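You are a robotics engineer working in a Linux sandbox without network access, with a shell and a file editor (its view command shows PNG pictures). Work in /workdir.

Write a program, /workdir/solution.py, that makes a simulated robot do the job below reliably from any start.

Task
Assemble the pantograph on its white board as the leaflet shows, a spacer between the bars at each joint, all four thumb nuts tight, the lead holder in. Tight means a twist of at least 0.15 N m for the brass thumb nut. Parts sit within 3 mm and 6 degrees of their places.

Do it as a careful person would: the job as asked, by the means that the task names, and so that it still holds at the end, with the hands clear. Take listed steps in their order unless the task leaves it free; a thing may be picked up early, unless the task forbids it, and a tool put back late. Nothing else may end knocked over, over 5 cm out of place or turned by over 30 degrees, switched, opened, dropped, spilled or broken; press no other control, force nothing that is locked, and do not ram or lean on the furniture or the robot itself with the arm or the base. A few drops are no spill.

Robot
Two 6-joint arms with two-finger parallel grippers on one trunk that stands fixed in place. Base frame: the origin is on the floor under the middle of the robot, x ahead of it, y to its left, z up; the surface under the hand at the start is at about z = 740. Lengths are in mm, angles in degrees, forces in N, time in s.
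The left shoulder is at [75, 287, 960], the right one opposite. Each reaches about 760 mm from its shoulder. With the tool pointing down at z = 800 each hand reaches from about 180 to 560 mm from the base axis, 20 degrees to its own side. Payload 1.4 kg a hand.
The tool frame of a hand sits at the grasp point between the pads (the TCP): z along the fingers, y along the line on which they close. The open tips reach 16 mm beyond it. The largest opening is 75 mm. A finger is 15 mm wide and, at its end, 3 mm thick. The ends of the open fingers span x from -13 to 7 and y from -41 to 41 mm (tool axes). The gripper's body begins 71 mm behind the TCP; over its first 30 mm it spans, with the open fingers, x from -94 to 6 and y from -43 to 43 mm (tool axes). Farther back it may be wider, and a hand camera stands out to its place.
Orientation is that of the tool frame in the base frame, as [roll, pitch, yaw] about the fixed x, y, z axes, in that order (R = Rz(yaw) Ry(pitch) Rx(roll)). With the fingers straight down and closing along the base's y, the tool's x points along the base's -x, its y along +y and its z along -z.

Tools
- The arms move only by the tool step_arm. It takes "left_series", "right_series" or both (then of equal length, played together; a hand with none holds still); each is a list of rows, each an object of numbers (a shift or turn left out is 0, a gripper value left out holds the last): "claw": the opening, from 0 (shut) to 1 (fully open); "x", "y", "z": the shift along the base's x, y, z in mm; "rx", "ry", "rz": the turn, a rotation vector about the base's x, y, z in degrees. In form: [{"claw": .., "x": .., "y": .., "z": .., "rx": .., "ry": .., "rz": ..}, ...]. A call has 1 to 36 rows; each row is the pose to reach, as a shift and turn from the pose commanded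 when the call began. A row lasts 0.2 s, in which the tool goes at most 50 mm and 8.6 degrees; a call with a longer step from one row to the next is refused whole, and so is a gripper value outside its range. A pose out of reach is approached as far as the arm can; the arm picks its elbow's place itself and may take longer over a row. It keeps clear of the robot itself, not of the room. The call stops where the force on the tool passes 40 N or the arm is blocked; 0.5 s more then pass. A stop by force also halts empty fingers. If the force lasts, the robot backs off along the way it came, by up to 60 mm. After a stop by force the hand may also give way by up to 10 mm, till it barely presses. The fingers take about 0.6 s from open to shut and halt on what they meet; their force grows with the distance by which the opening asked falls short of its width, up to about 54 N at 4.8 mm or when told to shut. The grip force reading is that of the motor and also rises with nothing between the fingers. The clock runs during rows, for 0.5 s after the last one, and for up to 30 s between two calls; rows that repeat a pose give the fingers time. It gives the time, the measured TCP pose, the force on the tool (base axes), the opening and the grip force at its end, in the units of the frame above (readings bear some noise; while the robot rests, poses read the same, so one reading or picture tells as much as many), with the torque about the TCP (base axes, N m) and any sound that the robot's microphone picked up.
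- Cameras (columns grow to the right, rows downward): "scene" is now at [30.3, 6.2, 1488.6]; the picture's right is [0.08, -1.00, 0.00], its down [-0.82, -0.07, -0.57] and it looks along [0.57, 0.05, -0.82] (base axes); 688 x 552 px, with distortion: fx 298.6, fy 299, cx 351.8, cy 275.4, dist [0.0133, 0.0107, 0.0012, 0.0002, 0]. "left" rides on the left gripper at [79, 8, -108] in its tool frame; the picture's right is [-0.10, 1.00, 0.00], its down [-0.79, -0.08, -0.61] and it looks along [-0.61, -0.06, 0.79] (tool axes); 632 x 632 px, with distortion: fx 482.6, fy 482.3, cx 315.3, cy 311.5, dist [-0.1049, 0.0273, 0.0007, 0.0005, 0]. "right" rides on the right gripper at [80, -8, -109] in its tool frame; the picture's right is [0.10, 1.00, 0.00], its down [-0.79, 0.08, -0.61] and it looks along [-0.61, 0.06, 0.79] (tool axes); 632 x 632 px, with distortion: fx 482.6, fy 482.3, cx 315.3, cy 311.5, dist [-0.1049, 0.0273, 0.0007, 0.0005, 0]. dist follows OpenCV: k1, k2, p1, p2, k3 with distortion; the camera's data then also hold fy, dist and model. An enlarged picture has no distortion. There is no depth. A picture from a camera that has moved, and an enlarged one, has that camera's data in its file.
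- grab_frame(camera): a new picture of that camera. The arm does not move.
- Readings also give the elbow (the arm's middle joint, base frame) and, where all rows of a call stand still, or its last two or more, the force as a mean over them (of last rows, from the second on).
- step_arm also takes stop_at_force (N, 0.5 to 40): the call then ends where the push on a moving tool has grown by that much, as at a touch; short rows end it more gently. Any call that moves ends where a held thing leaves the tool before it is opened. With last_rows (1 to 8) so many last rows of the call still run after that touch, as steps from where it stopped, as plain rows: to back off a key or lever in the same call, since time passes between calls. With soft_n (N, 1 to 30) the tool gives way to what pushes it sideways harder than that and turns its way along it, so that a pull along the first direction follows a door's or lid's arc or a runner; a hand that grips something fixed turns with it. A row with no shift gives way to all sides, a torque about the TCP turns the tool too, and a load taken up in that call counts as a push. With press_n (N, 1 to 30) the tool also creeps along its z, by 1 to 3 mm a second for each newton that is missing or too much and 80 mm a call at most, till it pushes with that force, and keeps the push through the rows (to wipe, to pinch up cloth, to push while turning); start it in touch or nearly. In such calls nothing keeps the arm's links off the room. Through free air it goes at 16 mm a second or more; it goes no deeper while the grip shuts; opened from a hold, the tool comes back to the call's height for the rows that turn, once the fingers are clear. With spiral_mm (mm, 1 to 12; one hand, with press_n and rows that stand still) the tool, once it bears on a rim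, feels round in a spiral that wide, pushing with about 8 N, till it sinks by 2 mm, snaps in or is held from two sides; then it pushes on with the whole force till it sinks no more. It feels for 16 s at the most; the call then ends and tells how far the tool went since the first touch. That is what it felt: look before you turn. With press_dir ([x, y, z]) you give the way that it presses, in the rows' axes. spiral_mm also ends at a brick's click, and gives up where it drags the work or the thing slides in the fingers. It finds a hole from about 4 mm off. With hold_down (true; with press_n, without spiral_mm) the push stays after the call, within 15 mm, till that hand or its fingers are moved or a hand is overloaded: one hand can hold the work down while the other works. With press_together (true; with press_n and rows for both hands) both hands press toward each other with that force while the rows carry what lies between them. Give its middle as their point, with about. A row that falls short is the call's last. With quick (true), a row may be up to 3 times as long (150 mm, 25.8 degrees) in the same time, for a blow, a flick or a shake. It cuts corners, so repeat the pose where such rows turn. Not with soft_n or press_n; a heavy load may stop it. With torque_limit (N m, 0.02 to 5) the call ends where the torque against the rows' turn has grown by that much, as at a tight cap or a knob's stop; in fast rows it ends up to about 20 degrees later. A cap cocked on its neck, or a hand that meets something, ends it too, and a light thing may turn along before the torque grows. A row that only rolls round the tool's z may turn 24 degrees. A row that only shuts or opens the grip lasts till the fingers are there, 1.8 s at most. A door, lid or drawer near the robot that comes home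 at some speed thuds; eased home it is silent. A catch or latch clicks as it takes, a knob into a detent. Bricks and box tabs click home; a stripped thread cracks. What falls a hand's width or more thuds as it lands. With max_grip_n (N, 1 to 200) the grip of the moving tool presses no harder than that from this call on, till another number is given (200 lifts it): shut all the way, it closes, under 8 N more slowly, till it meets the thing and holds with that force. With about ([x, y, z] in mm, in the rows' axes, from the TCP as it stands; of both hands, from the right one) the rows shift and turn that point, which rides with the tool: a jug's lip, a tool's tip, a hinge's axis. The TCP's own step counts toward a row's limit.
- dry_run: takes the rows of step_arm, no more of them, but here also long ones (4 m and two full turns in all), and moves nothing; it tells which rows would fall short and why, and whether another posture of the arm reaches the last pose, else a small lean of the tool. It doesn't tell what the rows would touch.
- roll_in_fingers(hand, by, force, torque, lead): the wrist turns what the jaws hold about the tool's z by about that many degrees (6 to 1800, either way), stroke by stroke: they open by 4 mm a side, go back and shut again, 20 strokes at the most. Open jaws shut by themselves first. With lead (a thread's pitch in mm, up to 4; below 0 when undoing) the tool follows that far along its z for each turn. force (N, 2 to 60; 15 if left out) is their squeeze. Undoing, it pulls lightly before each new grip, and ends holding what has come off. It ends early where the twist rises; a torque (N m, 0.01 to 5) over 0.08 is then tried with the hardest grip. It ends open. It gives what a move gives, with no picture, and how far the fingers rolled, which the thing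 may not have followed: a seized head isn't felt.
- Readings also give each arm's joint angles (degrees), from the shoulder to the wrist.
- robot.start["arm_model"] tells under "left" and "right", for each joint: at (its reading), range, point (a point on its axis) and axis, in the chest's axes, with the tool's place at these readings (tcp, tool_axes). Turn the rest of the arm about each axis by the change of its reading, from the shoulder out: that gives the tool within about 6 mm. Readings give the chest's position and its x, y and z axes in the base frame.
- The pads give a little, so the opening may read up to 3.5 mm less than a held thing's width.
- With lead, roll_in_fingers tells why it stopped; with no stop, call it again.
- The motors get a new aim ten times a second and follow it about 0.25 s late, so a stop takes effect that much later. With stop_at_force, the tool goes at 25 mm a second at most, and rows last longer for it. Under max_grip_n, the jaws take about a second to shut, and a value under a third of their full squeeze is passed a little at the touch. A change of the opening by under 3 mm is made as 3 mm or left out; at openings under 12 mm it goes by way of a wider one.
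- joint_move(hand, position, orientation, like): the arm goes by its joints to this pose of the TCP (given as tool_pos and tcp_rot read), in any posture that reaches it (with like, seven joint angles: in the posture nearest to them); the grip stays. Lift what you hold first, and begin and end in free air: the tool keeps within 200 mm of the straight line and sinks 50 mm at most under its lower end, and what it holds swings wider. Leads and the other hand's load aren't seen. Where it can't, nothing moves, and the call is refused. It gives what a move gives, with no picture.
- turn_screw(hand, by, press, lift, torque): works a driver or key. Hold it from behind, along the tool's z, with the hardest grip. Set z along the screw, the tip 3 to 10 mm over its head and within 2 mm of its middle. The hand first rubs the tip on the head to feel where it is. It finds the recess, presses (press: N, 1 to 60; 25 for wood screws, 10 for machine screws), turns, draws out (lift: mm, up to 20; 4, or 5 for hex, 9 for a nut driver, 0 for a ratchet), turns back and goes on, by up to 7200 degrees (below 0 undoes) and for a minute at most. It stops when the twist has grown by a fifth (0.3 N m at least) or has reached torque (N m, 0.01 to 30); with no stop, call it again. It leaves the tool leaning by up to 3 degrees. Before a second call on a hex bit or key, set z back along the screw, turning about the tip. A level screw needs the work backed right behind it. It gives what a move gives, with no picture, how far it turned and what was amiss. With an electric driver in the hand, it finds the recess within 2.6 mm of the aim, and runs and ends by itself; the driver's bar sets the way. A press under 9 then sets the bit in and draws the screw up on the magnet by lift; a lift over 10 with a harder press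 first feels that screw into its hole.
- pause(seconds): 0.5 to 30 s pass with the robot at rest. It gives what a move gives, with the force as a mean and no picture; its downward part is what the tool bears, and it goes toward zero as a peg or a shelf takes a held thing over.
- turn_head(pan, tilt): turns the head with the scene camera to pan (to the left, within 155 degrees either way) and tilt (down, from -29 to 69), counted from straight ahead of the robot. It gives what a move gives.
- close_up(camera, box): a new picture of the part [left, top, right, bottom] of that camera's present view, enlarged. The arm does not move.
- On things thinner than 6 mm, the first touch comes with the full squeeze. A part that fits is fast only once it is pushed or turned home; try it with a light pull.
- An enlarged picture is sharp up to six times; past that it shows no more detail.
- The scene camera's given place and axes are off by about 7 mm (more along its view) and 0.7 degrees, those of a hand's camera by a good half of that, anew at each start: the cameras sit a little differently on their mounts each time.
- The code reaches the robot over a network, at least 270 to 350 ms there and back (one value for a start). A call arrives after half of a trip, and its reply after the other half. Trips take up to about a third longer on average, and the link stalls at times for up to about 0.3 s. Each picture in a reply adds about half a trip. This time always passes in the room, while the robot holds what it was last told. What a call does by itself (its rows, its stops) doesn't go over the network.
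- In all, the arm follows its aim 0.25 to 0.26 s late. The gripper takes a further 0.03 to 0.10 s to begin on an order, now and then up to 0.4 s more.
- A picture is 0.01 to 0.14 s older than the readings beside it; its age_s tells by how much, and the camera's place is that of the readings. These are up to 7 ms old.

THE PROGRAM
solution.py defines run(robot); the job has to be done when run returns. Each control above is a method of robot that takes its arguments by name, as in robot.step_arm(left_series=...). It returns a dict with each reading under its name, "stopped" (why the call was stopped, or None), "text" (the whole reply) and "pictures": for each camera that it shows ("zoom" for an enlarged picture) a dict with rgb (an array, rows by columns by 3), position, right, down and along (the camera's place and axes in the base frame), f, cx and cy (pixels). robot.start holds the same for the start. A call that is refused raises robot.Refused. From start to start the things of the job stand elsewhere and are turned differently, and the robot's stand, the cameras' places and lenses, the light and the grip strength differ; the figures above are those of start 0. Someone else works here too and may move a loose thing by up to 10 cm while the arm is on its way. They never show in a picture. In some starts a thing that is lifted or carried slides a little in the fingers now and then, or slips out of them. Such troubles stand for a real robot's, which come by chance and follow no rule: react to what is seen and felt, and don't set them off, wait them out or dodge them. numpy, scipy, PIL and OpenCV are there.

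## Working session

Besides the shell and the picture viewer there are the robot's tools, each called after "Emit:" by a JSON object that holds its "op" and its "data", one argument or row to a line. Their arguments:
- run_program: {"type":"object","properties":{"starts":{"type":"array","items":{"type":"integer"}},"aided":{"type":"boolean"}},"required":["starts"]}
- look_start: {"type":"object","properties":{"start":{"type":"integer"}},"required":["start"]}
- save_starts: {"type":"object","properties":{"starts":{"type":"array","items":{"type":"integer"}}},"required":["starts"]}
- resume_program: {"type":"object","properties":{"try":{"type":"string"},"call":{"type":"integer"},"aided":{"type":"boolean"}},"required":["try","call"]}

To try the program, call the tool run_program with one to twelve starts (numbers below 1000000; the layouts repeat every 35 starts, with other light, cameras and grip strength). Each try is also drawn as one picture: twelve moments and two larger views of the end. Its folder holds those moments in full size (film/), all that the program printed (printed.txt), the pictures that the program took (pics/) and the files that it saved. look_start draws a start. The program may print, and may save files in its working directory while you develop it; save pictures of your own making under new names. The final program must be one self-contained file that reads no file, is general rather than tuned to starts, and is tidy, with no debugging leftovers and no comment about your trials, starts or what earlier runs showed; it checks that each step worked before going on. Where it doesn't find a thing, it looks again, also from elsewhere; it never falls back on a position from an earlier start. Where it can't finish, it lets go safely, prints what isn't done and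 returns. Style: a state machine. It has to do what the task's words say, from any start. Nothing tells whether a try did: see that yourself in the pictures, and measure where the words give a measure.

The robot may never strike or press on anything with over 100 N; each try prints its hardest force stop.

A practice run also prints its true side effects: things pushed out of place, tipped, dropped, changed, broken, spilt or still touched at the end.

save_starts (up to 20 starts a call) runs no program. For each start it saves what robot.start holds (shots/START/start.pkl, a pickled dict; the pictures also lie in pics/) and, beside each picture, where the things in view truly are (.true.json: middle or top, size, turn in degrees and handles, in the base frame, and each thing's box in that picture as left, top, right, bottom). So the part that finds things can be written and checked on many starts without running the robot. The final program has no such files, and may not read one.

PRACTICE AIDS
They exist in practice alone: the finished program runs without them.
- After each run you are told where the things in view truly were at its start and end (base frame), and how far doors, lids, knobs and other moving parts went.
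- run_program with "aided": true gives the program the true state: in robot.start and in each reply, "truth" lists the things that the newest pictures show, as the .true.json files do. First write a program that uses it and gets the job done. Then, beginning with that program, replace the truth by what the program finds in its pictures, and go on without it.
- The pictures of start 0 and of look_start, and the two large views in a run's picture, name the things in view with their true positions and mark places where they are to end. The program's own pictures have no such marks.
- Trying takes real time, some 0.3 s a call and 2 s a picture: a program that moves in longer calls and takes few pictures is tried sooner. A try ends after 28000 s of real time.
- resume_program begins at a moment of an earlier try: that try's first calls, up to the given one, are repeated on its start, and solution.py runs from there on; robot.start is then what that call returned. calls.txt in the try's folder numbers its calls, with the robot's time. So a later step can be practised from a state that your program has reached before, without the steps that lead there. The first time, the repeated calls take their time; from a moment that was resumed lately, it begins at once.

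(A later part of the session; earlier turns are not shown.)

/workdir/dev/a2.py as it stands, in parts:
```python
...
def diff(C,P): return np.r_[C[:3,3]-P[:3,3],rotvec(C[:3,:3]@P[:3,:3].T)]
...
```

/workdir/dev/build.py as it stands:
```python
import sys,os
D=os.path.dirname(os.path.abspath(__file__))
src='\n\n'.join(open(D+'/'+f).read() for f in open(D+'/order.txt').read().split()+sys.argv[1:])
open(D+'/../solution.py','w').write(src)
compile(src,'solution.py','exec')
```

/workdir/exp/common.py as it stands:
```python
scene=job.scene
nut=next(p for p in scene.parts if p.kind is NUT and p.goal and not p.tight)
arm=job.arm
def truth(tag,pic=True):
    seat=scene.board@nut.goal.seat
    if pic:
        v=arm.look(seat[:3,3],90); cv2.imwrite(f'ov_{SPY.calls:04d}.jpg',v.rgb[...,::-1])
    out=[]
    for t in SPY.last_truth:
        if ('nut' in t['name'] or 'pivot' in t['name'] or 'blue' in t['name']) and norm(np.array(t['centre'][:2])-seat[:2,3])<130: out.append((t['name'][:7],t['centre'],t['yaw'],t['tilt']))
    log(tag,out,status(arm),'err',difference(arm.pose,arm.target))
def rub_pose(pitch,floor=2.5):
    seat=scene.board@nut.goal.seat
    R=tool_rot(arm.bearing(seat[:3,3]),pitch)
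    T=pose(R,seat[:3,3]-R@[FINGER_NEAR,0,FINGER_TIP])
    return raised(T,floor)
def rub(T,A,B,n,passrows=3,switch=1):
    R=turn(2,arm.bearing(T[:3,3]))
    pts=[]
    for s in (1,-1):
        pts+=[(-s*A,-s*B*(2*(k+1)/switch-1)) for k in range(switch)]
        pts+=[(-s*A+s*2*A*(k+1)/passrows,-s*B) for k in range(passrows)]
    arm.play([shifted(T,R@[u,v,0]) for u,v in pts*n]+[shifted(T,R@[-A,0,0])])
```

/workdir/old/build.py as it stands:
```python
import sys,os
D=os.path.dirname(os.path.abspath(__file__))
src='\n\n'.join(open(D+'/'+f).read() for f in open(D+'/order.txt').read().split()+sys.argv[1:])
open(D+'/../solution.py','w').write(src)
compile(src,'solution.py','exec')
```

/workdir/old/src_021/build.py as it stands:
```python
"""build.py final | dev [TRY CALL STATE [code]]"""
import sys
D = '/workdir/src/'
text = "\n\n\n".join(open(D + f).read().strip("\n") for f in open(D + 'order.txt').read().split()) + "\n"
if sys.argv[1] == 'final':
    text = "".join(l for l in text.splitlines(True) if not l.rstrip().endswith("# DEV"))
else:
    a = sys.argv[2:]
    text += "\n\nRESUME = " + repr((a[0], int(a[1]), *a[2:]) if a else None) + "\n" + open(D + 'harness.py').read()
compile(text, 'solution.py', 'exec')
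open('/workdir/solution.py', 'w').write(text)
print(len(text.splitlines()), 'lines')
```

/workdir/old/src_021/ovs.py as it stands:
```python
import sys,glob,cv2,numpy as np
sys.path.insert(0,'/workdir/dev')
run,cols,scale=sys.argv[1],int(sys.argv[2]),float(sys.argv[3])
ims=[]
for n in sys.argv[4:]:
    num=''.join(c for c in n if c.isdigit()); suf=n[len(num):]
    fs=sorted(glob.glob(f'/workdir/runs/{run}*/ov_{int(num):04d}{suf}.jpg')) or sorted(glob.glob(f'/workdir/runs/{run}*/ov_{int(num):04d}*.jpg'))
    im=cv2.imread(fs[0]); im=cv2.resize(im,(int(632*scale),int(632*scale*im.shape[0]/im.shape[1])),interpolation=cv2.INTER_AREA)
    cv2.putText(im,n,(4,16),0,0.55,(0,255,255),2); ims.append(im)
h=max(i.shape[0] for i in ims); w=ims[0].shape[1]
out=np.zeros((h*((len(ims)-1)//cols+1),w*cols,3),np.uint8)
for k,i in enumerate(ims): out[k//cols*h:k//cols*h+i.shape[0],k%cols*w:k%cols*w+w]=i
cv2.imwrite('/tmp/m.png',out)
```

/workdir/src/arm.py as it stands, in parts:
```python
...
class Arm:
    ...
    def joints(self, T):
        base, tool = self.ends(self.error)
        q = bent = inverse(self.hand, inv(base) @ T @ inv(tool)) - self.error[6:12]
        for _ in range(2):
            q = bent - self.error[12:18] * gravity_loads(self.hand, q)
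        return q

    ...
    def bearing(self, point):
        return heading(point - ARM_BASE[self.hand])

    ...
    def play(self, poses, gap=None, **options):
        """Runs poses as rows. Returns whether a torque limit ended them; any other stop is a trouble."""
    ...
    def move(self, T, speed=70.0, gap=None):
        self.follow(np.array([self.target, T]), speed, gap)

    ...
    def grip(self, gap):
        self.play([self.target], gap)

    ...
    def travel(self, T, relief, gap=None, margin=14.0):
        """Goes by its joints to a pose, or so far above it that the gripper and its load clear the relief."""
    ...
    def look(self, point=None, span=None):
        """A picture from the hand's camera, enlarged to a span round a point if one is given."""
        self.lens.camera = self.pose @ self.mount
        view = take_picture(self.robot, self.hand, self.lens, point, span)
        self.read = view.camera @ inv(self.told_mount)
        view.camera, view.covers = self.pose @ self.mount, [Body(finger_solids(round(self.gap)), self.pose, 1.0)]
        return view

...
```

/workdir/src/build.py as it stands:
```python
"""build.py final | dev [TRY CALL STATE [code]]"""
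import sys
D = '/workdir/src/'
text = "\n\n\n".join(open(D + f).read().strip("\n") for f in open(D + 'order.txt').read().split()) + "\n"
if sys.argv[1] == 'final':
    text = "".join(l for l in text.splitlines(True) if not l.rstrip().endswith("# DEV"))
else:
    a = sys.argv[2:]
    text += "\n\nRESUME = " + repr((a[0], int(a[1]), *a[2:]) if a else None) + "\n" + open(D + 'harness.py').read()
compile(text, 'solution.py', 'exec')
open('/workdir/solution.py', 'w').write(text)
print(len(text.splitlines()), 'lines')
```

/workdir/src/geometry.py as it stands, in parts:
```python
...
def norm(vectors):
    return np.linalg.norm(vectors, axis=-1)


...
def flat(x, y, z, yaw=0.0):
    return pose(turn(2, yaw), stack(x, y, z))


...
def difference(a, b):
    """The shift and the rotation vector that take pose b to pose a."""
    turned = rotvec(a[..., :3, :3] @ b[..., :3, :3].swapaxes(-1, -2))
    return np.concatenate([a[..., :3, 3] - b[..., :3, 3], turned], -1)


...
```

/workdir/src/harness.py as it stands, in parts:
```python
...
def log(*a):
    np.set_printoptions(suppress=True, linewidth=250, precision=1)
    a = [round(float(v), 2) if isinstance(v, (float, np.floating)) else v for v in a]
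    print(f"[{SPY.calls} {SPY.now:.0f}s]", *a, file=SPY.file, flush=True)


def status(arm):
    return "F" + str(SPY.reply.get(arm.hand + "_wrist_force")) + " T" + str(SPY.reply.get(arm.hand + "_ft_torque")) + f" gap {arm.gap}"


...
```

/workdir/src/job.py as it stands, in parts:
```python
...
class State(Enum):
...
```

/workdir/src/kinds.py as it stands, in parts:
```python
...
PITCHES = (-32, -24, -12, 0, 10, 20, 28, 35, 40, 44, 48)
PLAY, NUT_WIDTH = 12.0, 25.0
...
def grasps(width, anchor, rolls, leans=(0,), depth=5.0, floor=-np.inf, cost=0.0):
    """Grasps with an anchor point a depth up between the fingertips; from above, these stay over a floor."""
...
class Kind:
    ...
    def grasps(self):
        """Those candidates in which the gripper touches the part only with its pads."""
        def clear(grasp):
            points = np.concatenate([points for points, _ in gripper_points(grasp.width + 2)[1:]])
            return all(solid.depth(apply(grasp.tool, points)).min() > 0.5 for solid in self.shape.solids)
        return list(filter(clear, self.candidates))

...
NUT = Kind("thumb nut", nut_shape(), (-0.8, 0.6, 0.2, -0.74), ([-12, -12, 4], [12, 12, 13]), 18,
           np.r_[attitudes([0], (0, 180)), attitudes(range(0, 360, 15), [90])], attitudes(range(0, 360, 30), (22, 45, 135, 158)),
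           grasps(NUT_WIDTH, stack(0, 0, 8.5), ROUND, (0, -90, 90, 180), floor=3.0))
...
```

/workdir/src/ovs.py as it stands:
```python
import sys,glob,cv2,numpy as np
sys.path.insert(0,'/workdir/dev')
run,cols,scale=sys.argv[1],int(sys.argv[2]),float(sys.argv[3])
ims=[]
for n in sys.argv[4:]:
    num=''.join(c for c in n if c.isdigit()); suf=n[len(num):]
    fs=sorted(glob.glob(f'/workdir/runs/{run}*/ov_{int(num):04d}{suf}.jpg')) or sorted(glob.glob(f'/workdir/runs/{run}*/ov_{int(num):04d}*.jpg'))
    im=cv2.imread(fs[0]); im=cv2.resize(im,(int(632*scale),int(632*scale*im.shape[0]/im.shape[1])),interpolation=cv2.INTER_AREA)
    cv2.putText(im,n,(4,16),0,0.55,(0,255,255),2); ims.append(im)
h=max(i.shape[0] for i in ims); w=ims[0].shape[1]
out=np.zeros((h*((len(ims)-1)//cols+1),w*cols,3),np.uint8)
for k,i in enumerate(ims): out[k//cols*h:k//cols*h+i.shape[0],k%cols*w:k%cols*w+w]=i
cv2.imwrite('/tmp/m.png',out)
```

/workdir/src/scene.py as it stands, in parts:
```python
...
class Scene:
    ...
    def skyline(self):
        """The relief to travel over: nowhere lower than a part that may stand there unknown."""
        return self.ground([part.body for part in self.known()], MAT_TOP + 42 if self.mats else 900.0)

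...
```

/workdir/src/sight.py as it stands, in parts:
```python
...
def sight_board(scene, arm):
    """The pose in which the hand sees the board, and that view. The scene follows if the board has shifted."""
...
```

```bash
cd /workdir; cut -c1-330 runs/022_start23/log.txt; python3 src/ovs.py 022_start23 4 0.55 $(ls runs/022_start23 | grep "^ov_" | sed 's/ov_0*//;s/.jpg//' | head -8)
```

```text
[447 828s] margin 25.93 [27.6 66.5 47.9 23.2 89.   2.4]
[449 830s] board [-0.7 -0.2 -0.4 -0.1 -0.  -0. ] 0.92 1126
[452 835s] start [('long bl', [542.0, -65.0, 781.0], -144.0, 0), ('black p', [542.0, -65.0, 773.0], -178.0, 0), ('black p', [538.0, 57.0, 773.0], 2.0, 0), ('black p', [630.0, -1.0, 773.0], 2.0, 0), ('brass t', [630.0, -1.0, 796.0], -131.0, 0)] F[-3.6, -1.5, -1.0] T[-0.01, -0.03, -0.01] gap 27.7 err [ 0.4 -0.3  1.9 -0.1  0.1 -0.1
[455 840s] A10 B7 4 2 x1 [('long bl', [542.0, -65.0, 781.0], -144.0, 0), ('black p', [542.0, -65.0, 773.0], -178.0, 0), ('black p', [538.0, 57.0, 773.0], 2.0, 0), ('black p', [630.0, -1.0, 773.0], 1.0, 0), ('brass t', [630.0, -1.0, 796.0], -132.0, 0)] F[3.5, 4.0, -1.0] T[-0.04, 0.01, -0.01] gap 27.7 err [ 0.1 -0.6 -1.8 -0.3  0.3
[457 847s] A10 B7 4 2 x2 [('long bl', [542.0, -66.0, 781.0], -144.0, 0), ('black p', [542.0, -65.0, 773.0], -178.0, 0), ('black p', [538.0, 57.0, 773.0], 2.0, 0), ('black p', [630.0, -1.0, 773.0], 1.0, 0), ('brass t', [630.0, -1.0, 796.0], -132.0, 0)] F[4.0, 2.0, -1.1] T[0.0, 0.02, 0.0] gap 27.7 err [-0.1  0.  -1.8 -0.4  0.2 -0.
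[459 850s] A10 B7 4 2 x1 [('long bl', [542.0, -66.0, 781.0], -144.0, 0), ('black p', [542.0, -65.0, 773.0], -178.0, 0), ('black p', [538.0, 57.0, 773.0], 2.0, 0), ('black p', [630.0, -1.0, 773.0], 1.0, 0), ('brass t', [630.0, -1.0, 796.0], -132.0, 0)] F[3.8, 2.7, -0.8] T[-0.03, 0.04, -0.04] gap 27.7 err [ 0.7 -0.2 -0.9 -0.3  0.2
[461 857s] A10 B7 4 2 x2 [('long bl', [542.0, -65.0, 781.0], -144.0, 0), ('black p', [543.0, -65.0, 773.0], -178.0, 0), ('black p', [538.0, 57.0, 773.0], 2.0, 0), ('black p', [630.0, -1.0, 773.0], 1.0, 0), ('brass t', [630.0, -1.0, 796.0], -132.0, 0)] F[3.6, 1.8, -1.3] T[-0.01, 0.0, -0.04] gap 27.7 err [-0.7 -1.2 -1.5 -0.3  0.3 
[463 860s] A10 B7 3 1 x1 [('long bl', [542.0, -65.0, 781.0], -144.0, 0), ('black p', [542.0, -65.0, 773.0], -178.0, 0), ('black p', [538.0, 57.0, 773.0], 2.0, 0), ('black p', [630.0, -1.0, 773.0], 1.0, 0), ('brass t', [630.0, -1.0, 796.0], -132.0, 0)] F[-3.6, -1.4, -0.7] T[0.02, -0.07, -0.09] gap 27.7 err [-0.1 -1.   0.1 -0.2  0
[465 865s] A10 B7 3 1 x2 [('long bl', [542.0, -66.0, 781.0], -144.0, 0), ('black p', [542.0, -66.0, 773.0], -178.0, 0), ('black p', [538.0, 57.0, 773.0], 2.0, 0), ('black p', [630.0, -1.0, 773.0], 1.0, 0), ('brass t', [630.0, -1.0, 796.0], -134.0, 0)] F[6.5, 3.5, -0.8] T[0.0, 0.04, 0.01] gap 27.7 err [ 0.9 -1.9 -1.3 -0.3  0.2 -0
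[467 869s] A10 B5 4 2 x1 [('long bl', [543.0, -65.0, 781.0], -144.0, 0), ('black p', [543.0, -65.0, 773.0], -178.0, 0), ('black p', [538.0, 57.0, 773.0], 2.0, 0), ('black p', [630.0, -1.0, 773.0], 0.0, 0), ('brass t', [630.0, -1.0, 796.0], -135.0, 0)] F[-0.3, 1.4, -1.1] T[0.0, -0.01, -0.03] gap 27.7 err [-0.1 -0.9 -0.4 -0.2  0.3
[469 875s] A10 B5 4 2 x2 [('long bl', [542.0, -65.0, 781.0], -144.0, 0), ('black p', [543.0, -65.0, 773.0], -178.0, 0), ('black p', [538.0, 57.0, 773.0], 2.0, 0), ('black p', [630.0, -1.0, 773.0], 0.0, 0), ('brass t', [630.0, -1.0, 796.0], -134.0, 0)] F[4.3, 2.3, -0.5] T[-0.03, -0.01, -0.04] gap 27.7 err [-0.7 -0.4 -2.  -0.4  0.
[471 879s] A10 B9 4 2 x1 [('long bl', [542.0, -66.0, 781.0], -144.0, 0), ('black p', [542.0, -66.0, 773.0], -178.0, 0), ('black p', [538.0, 57.0, 773.0], 2.0, 0), ('black p', [630.0, -1.0, 773.0], 1.0, 0), ('brass t', [630.0, -1.0, 796.0], -134.0, 0)] F[2.6, 1.4, 0.8] T[-0.01, 0.01, 0.0] gap 27.7 err [ 1.6 -0.8 -0.9 -0.2  0.  -0
[473 885s] A10 B9 4 2 x2 [('long bl', [541.0, -66.0, 781.0], -144.0, 0), ('black p', [542.0, -66.0, 773.0], -178.0, 0), ('black p', [538.0, 56.0, 773.0], 2.0, 0), ('black p', [630.0, -1.0, 773.0], 1.0, 0), ('brass t', [630.0, -1.0, 796.0], -134.0, 0)] F[1.2, 2.0, -0.4] T[0.04, -0.01, -0.05] gap 27.7 err [ 0.8 -0.4 -0.6 -0.3  0.1
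[475 889s] A13 B7 4 2 x1 [('long bl', [542.0, -66.0, 781.0], -144.0, 0), ('black p', [542.0, -66.0, 773.0], -178.0, 0), ('black p', [538.0, 56.0, 773.0], 2.0, 0), ('black p', [630.0, -1.0, 773.0], 1.0, 0), ('brass t', [630.0, -1.0, 796.0], -135.0, 0)] F[2.3, 1.2, -0.9] T[0.02, -0.01, 0.0] gap 27.7 err [ 0.3 -0.1 -1.2 -0.3  0.1 -
[477 896s] A13 B7 4 2 x2 [('long bl', [542.0, -66.0, 781.0], -144.0, 0), ('black p', [542.0, -66.0, 773.0], -178.0, 0), ('black p', [538.0, 56.0, 773.0], 2.0, 0), ('black p', [630.0, -1.0, 773.0], 1.0, 0), ('brass t', [630.0, -1.0, 796.0], -137.0, 0)] F[2.4, 1.5, -0.9] T[0.02, -0.02, -0.01] gap 27.7 err [ 1.  -0.3 -0.7 -0.2 -0. 
[479 899s] A13 B7 3 1 x1 [('long bl', [541.0, -66.0, 781.0], -144.0, 0), ('black p', [542.0, -66.0, 773.0], -178.0, 0), ('black p', [538.0, 56.0, 773.0], 2.0, 0), ('black p', [630.0, -1.0, 773.0], 1.0, 0), ('brass t', [630.0, -1.0, 796.0], -141.0, 0)] F[3.1, 1.5, 0.6] T[0.0, 0.0, -0.01] gap 27.7 err [ 1.2 -0.3  1.4 -0.2  0.  -0.
[481 904s] A13 B7 3 1 x2 [('long bl', [542.0, -65.0, 781.0], -144.0, 0), ('black p', [542.0, -65.0, 773.0], -178.0, 0), ('black p', [538.0, 56.0, 773.0], 2.0, 0), ('black p', [630.0, -1.0, 773.0], 1.0, 0), ('brass t', [630.0, -1.0, 796.0], -141.0, 0)] F[4.5, 3.4, 0.2] T[0.0, 0.05, 0.0] gap 27.7 err [ 0.  -0.4 -1.4 -0.3  0.2 -0.2
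[483 906s] A10 B7 2 1 x1 [('long bl', [542.0, -65.0, 781.0], -144.0, 0), ('black p', [542.0, -65.0, 773.0], -178.0, 0), ('black p', [538.0, 56.0, 773.0], 2.0, 0), ('black p', [630.0, -1.0, 773.0], 1.0, 0), ('brass t', [630.0, -1.0, 796.0], -141.0, 0)] F[-0.9, 0.3, 0.7] T[-0.05, 0.02, -0.04] gap 27.7 err [ 2.  -0.   1.8 -0.1 -0.1
[485 910s] A10 B7 2 1 x2 [('long bl', [542.0, -65.0, 781.0], -144.0, 0), ('black p', [543.0, -65.0, 773.0], -178.0, 0), ('black p', [538.0, 56.0, 773.0], 2.0, 0), ('black p', [630.0, -1.0, 773.0], 2.0, 0), ('brass t', [630.0, -1.0, 796.0], -141.0, 0)] F[3.6, 2.3, -0.3] T[0.0, 0.0, -0.05] gap 27.7 err [ 0.3 -1.3 -2.3 -0.3  0.3 -0
[485 910s] END ['thumb nut on the top joint', 'thumb nut on the left joint', 'thumb nut on the right joint', 'thumb nut on the tracer joint', 'lead holder in the socket']
```

View /tmp/m.png

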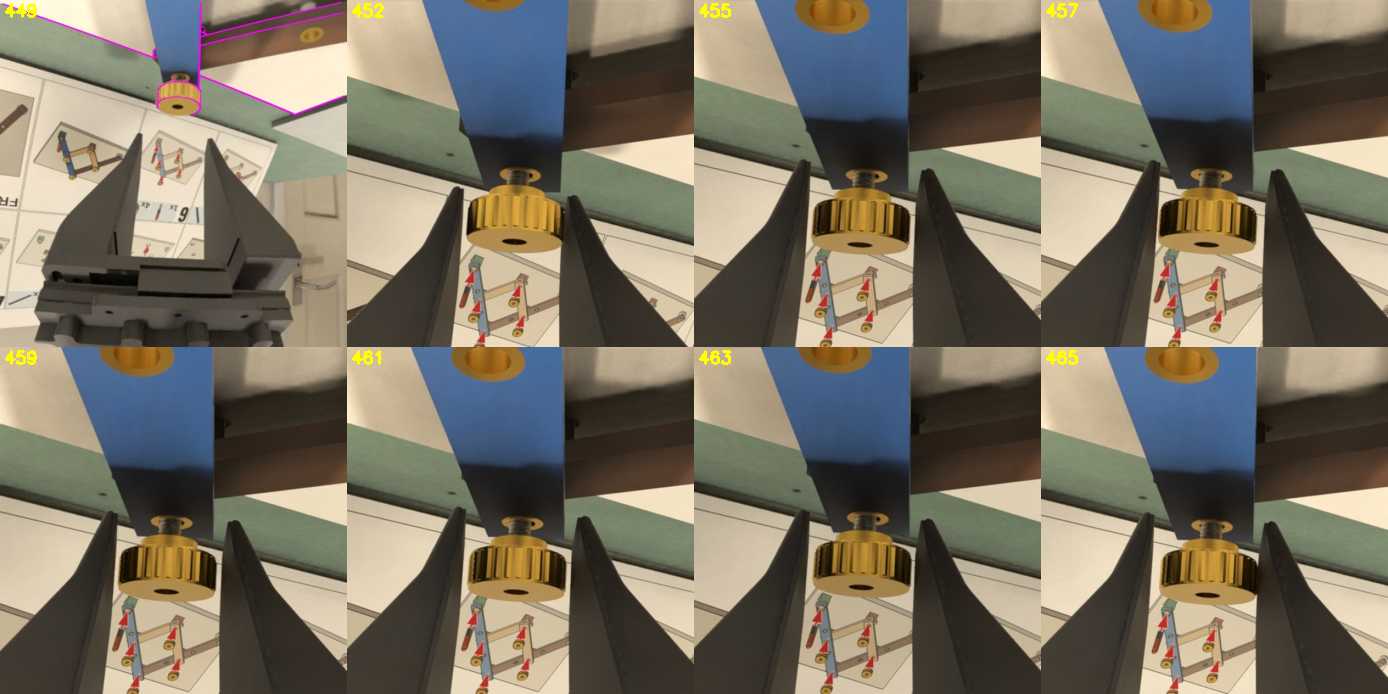

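```bash
cd /workdir; cat >> exp/common.py <<'E'
def short(tag,pic=True):
    seat=scene.board@nut.goal.seat
    if pic:
        v=arm.look(seat[:3,3],90); cv2.imwrite(f'ov_{SPY.calls:04d}.jpg',v.rgb[...,::-1])
    out=[]
    for t in SPY.last_truth:
        if ('nut' in t['name'] or 'pivot' in t['name']) and norm(np.array(t['centre'][:2])-seat[:2,3])<30: out.append((t['name'][:5],*[int(c) for c in t['centre']],int(t['yaw']),t['tilt']))
    log(tag,*out,status(arm),'err',difference(arm.pose,arm.target))
def tool_at(pitch,angle,height):
    seat=scene.board@nut.goal.seat
    g=grasps(NUT_WIDTH,NUT.centre,[0],floor=3.0)[PITCHES.index(pitch)]
    return flat(*seat[:2,3],seat[2,3]+height,arm.bearing(seat[:3,3])+np.asarray(angle,float))@g.tool
def timed(pitch,a,b,speeds,acc=3):
    ang=np.linspace(a,b,60); q=arm.joints(tool_at(pitch,ang,3))
    marks=np.r_[0,np.cumsum((np.abs(np.diff(q,axis=0))/(0.2*np.array(speeds))).max(1))]
    count=math.ceil(marks[-1])+acc-1
    pace=np.minimum(np.minimum(np.arange(1,count+1),np.arange(count,0,-1)),acc)
    return np.interp(marks[-1]*np.cumsum(pace)/pace.sum(),marks,ang)
E
cat > exp/e2.py <<'E'
exec(open('/workdir/exp/common.py').read())
arm.travel(tool_at(44,0,6),scene.skyline(),37.0)
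seen=sight_board(scene,arm)
h=6.0; at=0
arm.move(tool_at(44,0,h)); short('start')
SLOW,MID,FAST=(12,8,12,12,30,30),(20,14,20,20,40,40),(30,25,35,35,60,60)
for pitch,half,speeds,pre in ((44,25,SLOW,3),(44,25,SLOW,3),(44,25,MID,3),(44,25,MID,3),(44,32,MID,3),(44,32,MID,5),(44,32,SLOW,1),(48,40,SLOW,3),(48,40,MID,3),(48,40,MID,5),(48,44,FAST,1)):
    arm.play(tool_at(pitch,np.r_[timed(pitch,at,half,FAST,2),half],h),quick=True)
    short('  back',False)
    arm.grip(0.0); short('  grip',False)
    ang=timed(pitch,half,-half,speeds)
    stopped=arm.play(tool_at(pitch,np.r_[half,ang],h-pre),torque_limit=0.1)
    short(f'stroke p{pitch} {2*half} {speeds[2]} pre{pre} rows {len(ang)} stop {stopped}')
    at=-half; h-=2*half/360
    arm.play([tool_at(pitch,at,h)],35.0); short('  open')
job.state=State.DONE
E
python3 src/build.py dev 021_start23 447 TIGHTEN /workdir/exp/e2.py
```

```text
1913 lines
```

Emit:
{"op": "resume_program", "data": {
  "try": "021_start23",
  "call": 447,
  "aided": true
}}

```text
start 23: the program ran to its end; ended at 963 s after 70 calls; force stops 0; side effects: none; picture: runs/023_start23/film.png
truly, at the start (base frame, mm): pantograph board middle [533.0, -5.0, 763.0], turned -88.0 degrees; long brown bar middle [553.0, 275.0, 764.0], turned 0.0 degrees; short pale bar middle [553.0, 335.0, 764.0], turned 0.0 degrees; long blue bar middle [553.0, 393.0, 764.0], turned 0.0 degrees; short pale bar middle [553.0, 217.0, 764.0], turned 0.0 degrees; black pivot middle [697.0, -186.0, 772.0], turned 160.0 degrees; white spacer middle [528.0, -225.0, 759.0], turned -90.0 degrees; black pivot middle [688.0, -403.0, 772.0], turned -35.0 degrees; white spacer middle [528.0, -280.0, 759.0], turned -90.0 degrees; black pivot middle [489.0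, -187.0, 772.0], turned -1.0 degrees; white spacer middle [528.0, -335.0, 759.0], turned -90.0 degrees; red tracer pivot middle [619.0, -312.0, 772.0], turned 98.0 degrees; white spacer middle [528.0, -390.0, 759.0], turned -90.0 degrees; green pencil socket middle [573.0, -418.0, 769.0], turned 68.0 degrees; orange lead holder middle [670.0, -335.0, 803.0], turned -90.0 degrees; brass thumb nut middle [448.0, -225.0, 755.0], turned -90.0 degrees
truly, at the end (base frame, mm): pantograph board middle [533.0, -5.0, 763.0], turned -88.0 degrees; long brown bar middle [539.0, 57.0, 771.0], turned -32.0 degrees; short pale bar middle [497.0, -36.0, 771.0], turned -32.0 degrees; long blue bar middle [542.0, -66.0, 781.0], turned -144.0 degrees; short pale bar middle [495.0, 25.0, 781.0], turned 36.0 degrees; white spacer middle [631.0, -1.0, 776.0], turned -116.0 degrees; black pivot middle [630.0, -1.0, 773.0], turned 0.0 degrees; red tracer pivot middle [451.0, -8.0, 773.0], turned -178.0 degrees; green pencil socket middle [454.0, -129.0, 770.0], turned -88.0 degrees; orange lead holder middle [670.0, -335.0, 803.0], turned -90.0 degrees; brass thumb nut middle [630.0, -1.0, 794.0], turned -115.0 degrees; brass thumb nut middle [448.0, -335.0, 755.0], turned -90.0 degrees; brass thumb nut middle [448.0, -390.0, 755.0], turned -90.0 degrees; pantograph leaflet middle [839.0, 31.0, 873.0], turned -90.0 degrees; bar board middle [553.0, 305.0, 750.0], turned -90.0 degrees; pivot board middle [553.0, -315.0, 765.0], turned -90.0 degrees
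not done: thumb nut on the top joint
not done: thumb nut on the left joint
not done: thumb nut on the right joint
not done: thumb nut on the tracer joint
not done: lead holder in the socket
```

```bash
cd /workdir; cut -c1-230 runs/023_start23/log.txt
```

```text
[449 830s] board [ 0.4 -0.2 -0.3  0.1 -0.   0.1] 0.93 1254
[451 833s] start ('black', 630, -1, 773, 2, 0) ('brass', 630, -1, 796, -131, 0) F[1.2, -0.2, 0.3] T[-0.02, -0.01, -0.02] gap 36.5 err [ 0.9 -0.1  2.4 -0.   0.  -0. ]
[452 836s]   back ('black', 630, -1, 773, 2, 0) ('brass', 630, -1, 796, -131, 0) F[-2.9, -0.7, 0.2] T[-0.01, -0.04, -0.02] gap 36.5 err [ 1.5  0.3  1.8  0.3 -0.2 -0.1]
[453 837s]   grip ('black', 630, -1, 773, 2, 0) ('brass', 630, -1, 796, -131, 0) F[-3.4, -1.5, 0.4] T[0.0, -0.05, 0.03] gap 23.6 err [ 1.6  0.   1.6  0.1 -0.1 -0.1]
[455 841s] stroke p44 50 12 pre3 rows 12 stop False ('black', 631, -2, 774, 1, 2) ('brass', 631, -3, 796, -180, 2) F[-4.3, -0.8, 1.8] T[-0.05, 0.02, 0.05] gap 23.6 err [ 1.1 -0.2  4.1 -0.1 -0.1  0.6]
[457 843s]   open ('black', 630, -1, 773, 2, 0) ('brass', 630, -1, 796, -179, 0) F[-3.1, -2.5, -0.7] T[0.03, 0.0, 0.03] gap 35.3 err [ 0.4 -0.5  0.2 -0.1 -0.1  0.3]
[458 845s]   back ('black', 630, -1, 773, 2, 0) ('brass', 630, -1, 796, -179, 0) F[0.6, 0.7, -0.1] T[-0.01, 0.01, -0.02] gap 35.3 err [ 0.9  0.   0.9  0.3 -0.4 -0.2]
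[459 846s]   grip ('black', 630, -1, 773, 2, 0) ('brass', 630, -1, 796, -179, 0) F[-3.5, -1.4, -0.9] T[-0.01, -0.02, -0.03] gap 23.6 err [ 1.  -0.   1.5  0.2  0.  -0.3]
[461 850s] stroke p44 50 12 pre3 rows 12 stop False ('black', 631, -2, 774, 1, 2) ('brass', 631, -3, 796, 132, 2) F[-4.3, -2.7, 1.7] T[-0.04, 0.03, 0.03] gap 23.2 err [ 0.6 -0.9  4.3 -0.2 -0.   0.5]
[463 852s]   open ('black', 630, -2, 773, 2, 0) ('brass', 630, -2, 796, 133, 0) F[-1.1, -1.2, 0.3] T[-0.01, 0.03, 0.03] gap 35.3 err [-0.1 -0.5  0.9 -0.4  0.   0.4]
[464 855s]   back ('black', 630, -2, 773, 2, 0) ('brass', 630, -2, 796, 133, 0) F[4.6, 1.0, -0.2] T[-0.01, 0.05, -0.07] gap 35.3 err [ 1.5 -0.8  2.5  0.  -0.4 -0.3]
[465 856s]   grip ('black', 630, -2, 773, 2, 0) ('brass', 630, -2, 796, 133, 0) F[3.6, 1.0, 2.1] T[-0.09, 0.03, -0.02] gap 23.6 err [ 0.5 -0.1  0.7  0.1 -0.4 -0.2]
[467 859s] stroke p44 50 20 pre3 rows 9 stop False ('black', 631, -2, 774, 1, 3) ('brass', 631, -3, 796, 83, 3) F[-4.9, -3.2, 0.3] T[-0.02, 0.02, 0.05] gap 23.6 err [-0.2 -1.1  3.7  0.   0.1  0.3]
[469 861s]   open ('black', 630, -1, 773, 2, 0) ('brass', 630, -1, 796, 84, 0) F[0.4, 0.4, -0.5] T[-0.02, 0.01, -0.01] gap 34.6 err [ 0.8 -0.4  1.  -0.   0.1  0.1]
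[470 864s]   back ('black', 630, -1, 773, 2, 0) ('brass', 630, -1, 796, 84, 0) F[5.1, 2.1, -0.1] T[-0.02, 0.09, -0.04] gap 34.6 err [ 1.6 -0.3  1.4  0.  -0.4 -0.4]
[471 865s]   grip ('black', 630, -1, 773, 2, 0) ('brass', 630, -1, 796, 84, 0) F[-2.8, -0.9, -0.2] T[-0.01, -0.03, 0.01] gap 23.6 err [ 0.8 -0.8  0.4 -0.  -0.2 -0.2]
[473 869s] stroke p44 50 20 pre3 rows 9 stop False ('black', 631, -2, 774, 0, 2) ('brass', 631, -3, 796, 35, 2) F[-4.8, -2.4, 0.8] T[0.0, -0.02, 0.04] gap 23.6 err [-0.2 -0.2  3.5 -0.3 -0.1  0.4]
[475 871s]   open ('black', 630, -1, 773, 1, 0) ('brass', 630, -1, 796, 36, 0) F[-0.2, -0.4, -0.6] T[-0.01, -0.02, 0.0] gap 34.6 err [-1.  -1.1 -0.1 -0.1  0.   0.1]
[476 874s]   back ('black', 630, -1, 773, 1, 0) ('brass', 630, -1, 796, 36, 0) F[-3.9, -0.6, 0.3] T[-0.02, -0.03, -0.04] gap 34.6 err [ 0.9  0.6  2.9 -0.  -0.3 -0.5]
[477 875s]   grip ('black', 630, -1, 773, 1, 0) ('brass', 630, -1, 796, 36, 0) F[-7.3, -2.6, 0.8] T[-0.04, -0.06, 0.0] gap 23.6 err [ 1.   0.2  2.4  0.  -0.  -0.2]
[479 880s] stroke p44 64 20 pre3 rows 12 stop False ('black', 631, -2, 774, 1, 1) ('brass', 631, -2, 796, -27, 1) F[-6.3, -3.8, 3.2] T[-0.06, 0.05, 0.1] gap 23.6 err [ 0.7  0.   5.1 -0.2 -0.5  0.4]
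[481 882s]   open ('black', 630, -1, 773, 2, 0) ('brass', 630, -1, 796, -27, 0) F[-2.9, -1.5, 0.6] T[-0.01, -0.01, 0.0] gap 34.6 err [-0.   0.2  1.8 -0.3 -0.2  0.2]
[482 885s]   back ('black', 630, -1, 773, 2, 0) ('brass', 630, -1, 796, -27, 0) F[-4.8, -2.2, 0.4] T[0.01, -0.02, -0.02] gap 34.6 err [ 0.4  0.   2.3  0.2 -0.3 -0.2]
[483 887s]   grip ('black', 630, -1, 773, 2, 0) ('brass', 630, -1, 796, -27, 0) F[-4.9, -1.1, 0.3] T[0.0, -0.06, 0.01] gap 23.6 err [ 0.2 -0.5  2.3  0.1 -0.1 -0.3]
[485 892s] stroke p44 64 20 pre5 rows 12 stop False ('black', 631, -1, 773, 2, 1) ('brass', 631, -2, 795, -90, 1) F[-7.7, -4.7, 4.4] T[-0.05, 0.04, 0.05] gap 23.6 err [ 1.5 -0.3  6.3 -0.2 -0.6  0.3]
[487 894s]   open ('black', 630, -1, 773, 2, 0) ('brass', 630, -1, 795, -89, 0) F[-4.6, -4.0, 0.3] T[0.01, -0.04, -0.04] gap 35.3 err [-0.1 -1.2  0.8 -0.4 -0.3  0.3]
[488 897s]   back ('black', 630, -1, 773, 2, 0) ('brass', 630, -1, 795, -89, 0) F[-0.1, 0.0, 0.8] T[-0.02, 0.04, 0.01] gap 35.3 err [ 0.2 -0.5  1.8  0.3 -0.4 -0.4]
[489 898s]   grip ('black', 630, -1, 773, 2, 0) ('brass', 630, -1, 795, -89, 0) F[-4.6, -2.1, -0.5] T[0.03, -0.03, -0.04] gap 23.6 err [ 0.1 -0.6  1.3  0.4 -0.  -0. ]
[491 904s] stroke p44 64 12 pre1 rows 17 stop False ('black', 630, -2, 774, 0, 1) ('brass', 631, -2, 795, -153, 1) F[1.6, 1.8, 1.3] T[-0.04, 0.05, 0.03] gap 23.6 err [-0.3  0.6  3.   0.3 -0.   0.3]
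[493 905s]   open ('black', 630, -1, 773, 0, 0) ('brass', 630, -1, 795, -152, 0) F[-3.9, -1.9, 0.4] T[0.03, -0.01, 0.01] gap 35.3 err [ 0.9  0.7  2.6 -0.  -0.2  0.1]
[494 908s]   back ('black', 630, -1, 773, 0, 0) ('brass', 630, -1, 795, -152, 0) F[-2.7, -0.4, 0.4] T[-0.01, -0.03, 0.0] gap 35.3 err [ 1.7 -0.1  1.8  0.2 -0.1 -0.4]
[495 910s]   grip ('black', 630, -1, 773, 0, 0) ('brass', 630, -1, 795, -152, 0) F[0.3, 0.5, 0.1] T[-0.02, 0.04, -0.05] gap 23.2 err [ 1.5  0.2  1.6  0.4 -0.2 -0. ]
[497 918s] stroke p48 80 12 pre3 rows 25 stop False ('black', 631, -2, 774, 0, 2) ('brass', 631, -2, 795, 130, 2) F[-4.0, -4.1, 1.7] T[-0.03, -0.05, 0.01] gap 23.2 err [ 1.6 -0.7  4.5 -0.2 -0.2  0.7]
[499 921s]   open ('black', 630, -1, 773, 1, 0) ('brass', 630, -1, 795, 130, 0) F[1.1, 1.5, -1.5] T[-0.02, 0.0, 0.02] gap 35.3 err [-0.1 -0.4  0.4 -0.2 -0.1  0.1]
[500 924s]   back ('black', 630, -1, 773, 1, 0) ('brass', 630, -1, 795, 130, 0) F[5.1, 1.3, -1.7] T[-0.01, 0.01, -0.01] gap 35.3 err [ 0.6 -0.1  1.   0.2 -0.3 -0.2]
[501 925s]   grip ('black', 630, -1, 773, 1, 0) ('brass', 630, -1, 795, 130, 0) F[-0.2, 0.5, 0.2] T[-0.03, 0.01, -0.01] gap 23.6 err [ 0.3 -0.1  0.2  0.2 -0.2 -0.2]
[503 932s] stroke p48 80 20 pre3 rows 17 stop False ('black', 630, -2, 774, 0, 1) ('brass', 631, -2, 795, 52, 1) F[-4.2, -2.7, 0.8] T[0.01, -0.04, 0.05] gap 23.6 err [ 0.3  0.5  3.  -0.1  0.   0.5]
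[505 934s]   open ('black', 630, -1, 773, 0, 0) ('brass', 630, -1, 795, 52, 0) F[-1.6, -1.0, -0.1] T[0.01, 0.0, 0.05] gap 34.6 err [-0.1  0.2  1.1 -0.   0.   0.2]
[506 938s]   back ('black', 630, -1, 773, 0, 0) ('brass', 630, -1, 795, 52, 0) F[4.3, 2.2, 0.0] T[-0.06, 0.06, -0.06] gap 34.6 err [ 0.8  0.1  2.2  0.2 -0.2 -0.3]
[507 939s]   grip ('black', 630, -1, 773, 0, 0) ('brass', 630, -1, 795, 52, 0) F[1.7, 1.3, 1.3] T[-0.03, 0.02, 0.01] gap 23.6 err [-0.1 -0.3  1.1  0.2 -0.  -0.1]
[509 947s] stroke p48 80 20 pre5 rows 17 stop False ('black', 630, -1, 773, 1, 0) ('brass', 631, -1, 795, -27, 0) F[-5.7, -2.6, 1.9] T[-0.02, 0.0, 0.03] gap 23.6 err [ 1.  -0.5  5.2 -0.1 -0.5  0.4]
[511 949s]   open ('black', 630, -1, 773, 1, 0) ('brass', 630, -1, 795, -27, 0) F[-1.6, -1.2, -0.7] T[-0.03, -0.03, -0.02] gap 34.6 err [-0.2  0.6  0.8 -0.3 -0.1  0.1]
[512 952s]   back ('black', 630, -1, 773, 1, 0) ('brass', 630, -1, 795, -27, 0) F[-6.2, -1.8, 0.4] T[-0.01, -0.02, -0.06] gap 34.6 err [ 1.4  0.4  1.1  0.2 -0.3 -0.1]
[513 954s]   grip ('black', 630, -1, 773, 1, 0) ('brass', 630, -1, 795, -27, 0) F[-3.5, -1.0, 0.8] T[0.01, -0.02, 0.01] gap 23.6 err [ 0.8 -0.1  1.   0.2 -0.1 -0.2]
[515 960s] stroke p48 88 35 pre1 rows 13 stop False ('black', 630, -2, 774, 0, 1) ('brass', 630, -2, 794, -115, 1) F[-5.5, -3.9, 0.7] T[0.06, 0.04, 0.08] gap 23.6 err [ 0.4  0.9  1.6  0.2 -0.2  0.4]
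[517 962s]   open ('black', 630, -1, 773, 0, 0) ('brass', 630, -1, 794, -115, 0) F[-2.1, -1.1, 0.5] T[0.03, -0.01, 0.04] gap 35.3 err [-0.6  0.7  0.5  0.2 -0.1  0.3]
[517 962s] END ['thumb nut on the top joint', 'thumb nut on the left joint', 'thumb nut on the right joint', 'thumb nut on the tracer joint', 'lead holder in the socket']
```

```bash
cd /workdir; ls; ls src exp; wc -l src/*.py; cat src/order.txt; cat src/build.py
```

```text
dev
exp
old
pics
runs
shots
solution.py
src
start0
exp:
common.py
e1.py
e2.py

src:
arm.py
build.py
camera.py
geometry.py
harness.py
job.py
kinds.py
lib.py
order.txt
ovs.py
parts.py
planner.py
scene.py
shapes.py
sight.py
t_plan.py
t_survey.py
   176 src/arm.py
    12 src/build.py
   187 src/camera.py
   164 src/geometry.py
   140 src/harness.py
   282 src/job.py
   185 src/kinds.py
    23 src/lib.py
    13 src/ovs.py
    94 src/parts.py
   109 src/planner.py
   286 src/scene.py
   167 src/shapes.py
   102 src/sight.py
    63 src/t_plan.py
    34 src/t_survey.py
  2037 total
geometry.py shapes.py camera.py parts.py kinds.py scene.py arm.py planner.py sight.py job.py
"""build.py final | dev [TRY CALL STATE [code]]"""
import sys
D = '/workdir/src/'
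text = "\n\n\n".join(open(D + f).read().strip("\n") for f in open(D + 'order.txt').read().split()) + "\n"
if sys.argv[1] == 'final':
    text = "".join(l for l in text.splitlines(True) if not l.rstrip().endswith("# DEV"))
else:
    a = sys.argv[2:]
    text += "\n\nRESUME = " + repr((a[0], int(a[1]), *a[2:]) if a else None) + "\n" + open(D + 'harness.py').read()
compile(text, 'solution.py', 'exec')
open('/workdir/solution.py', 'w').write(text)
print(len(text.splitlines()), 'lines')
```

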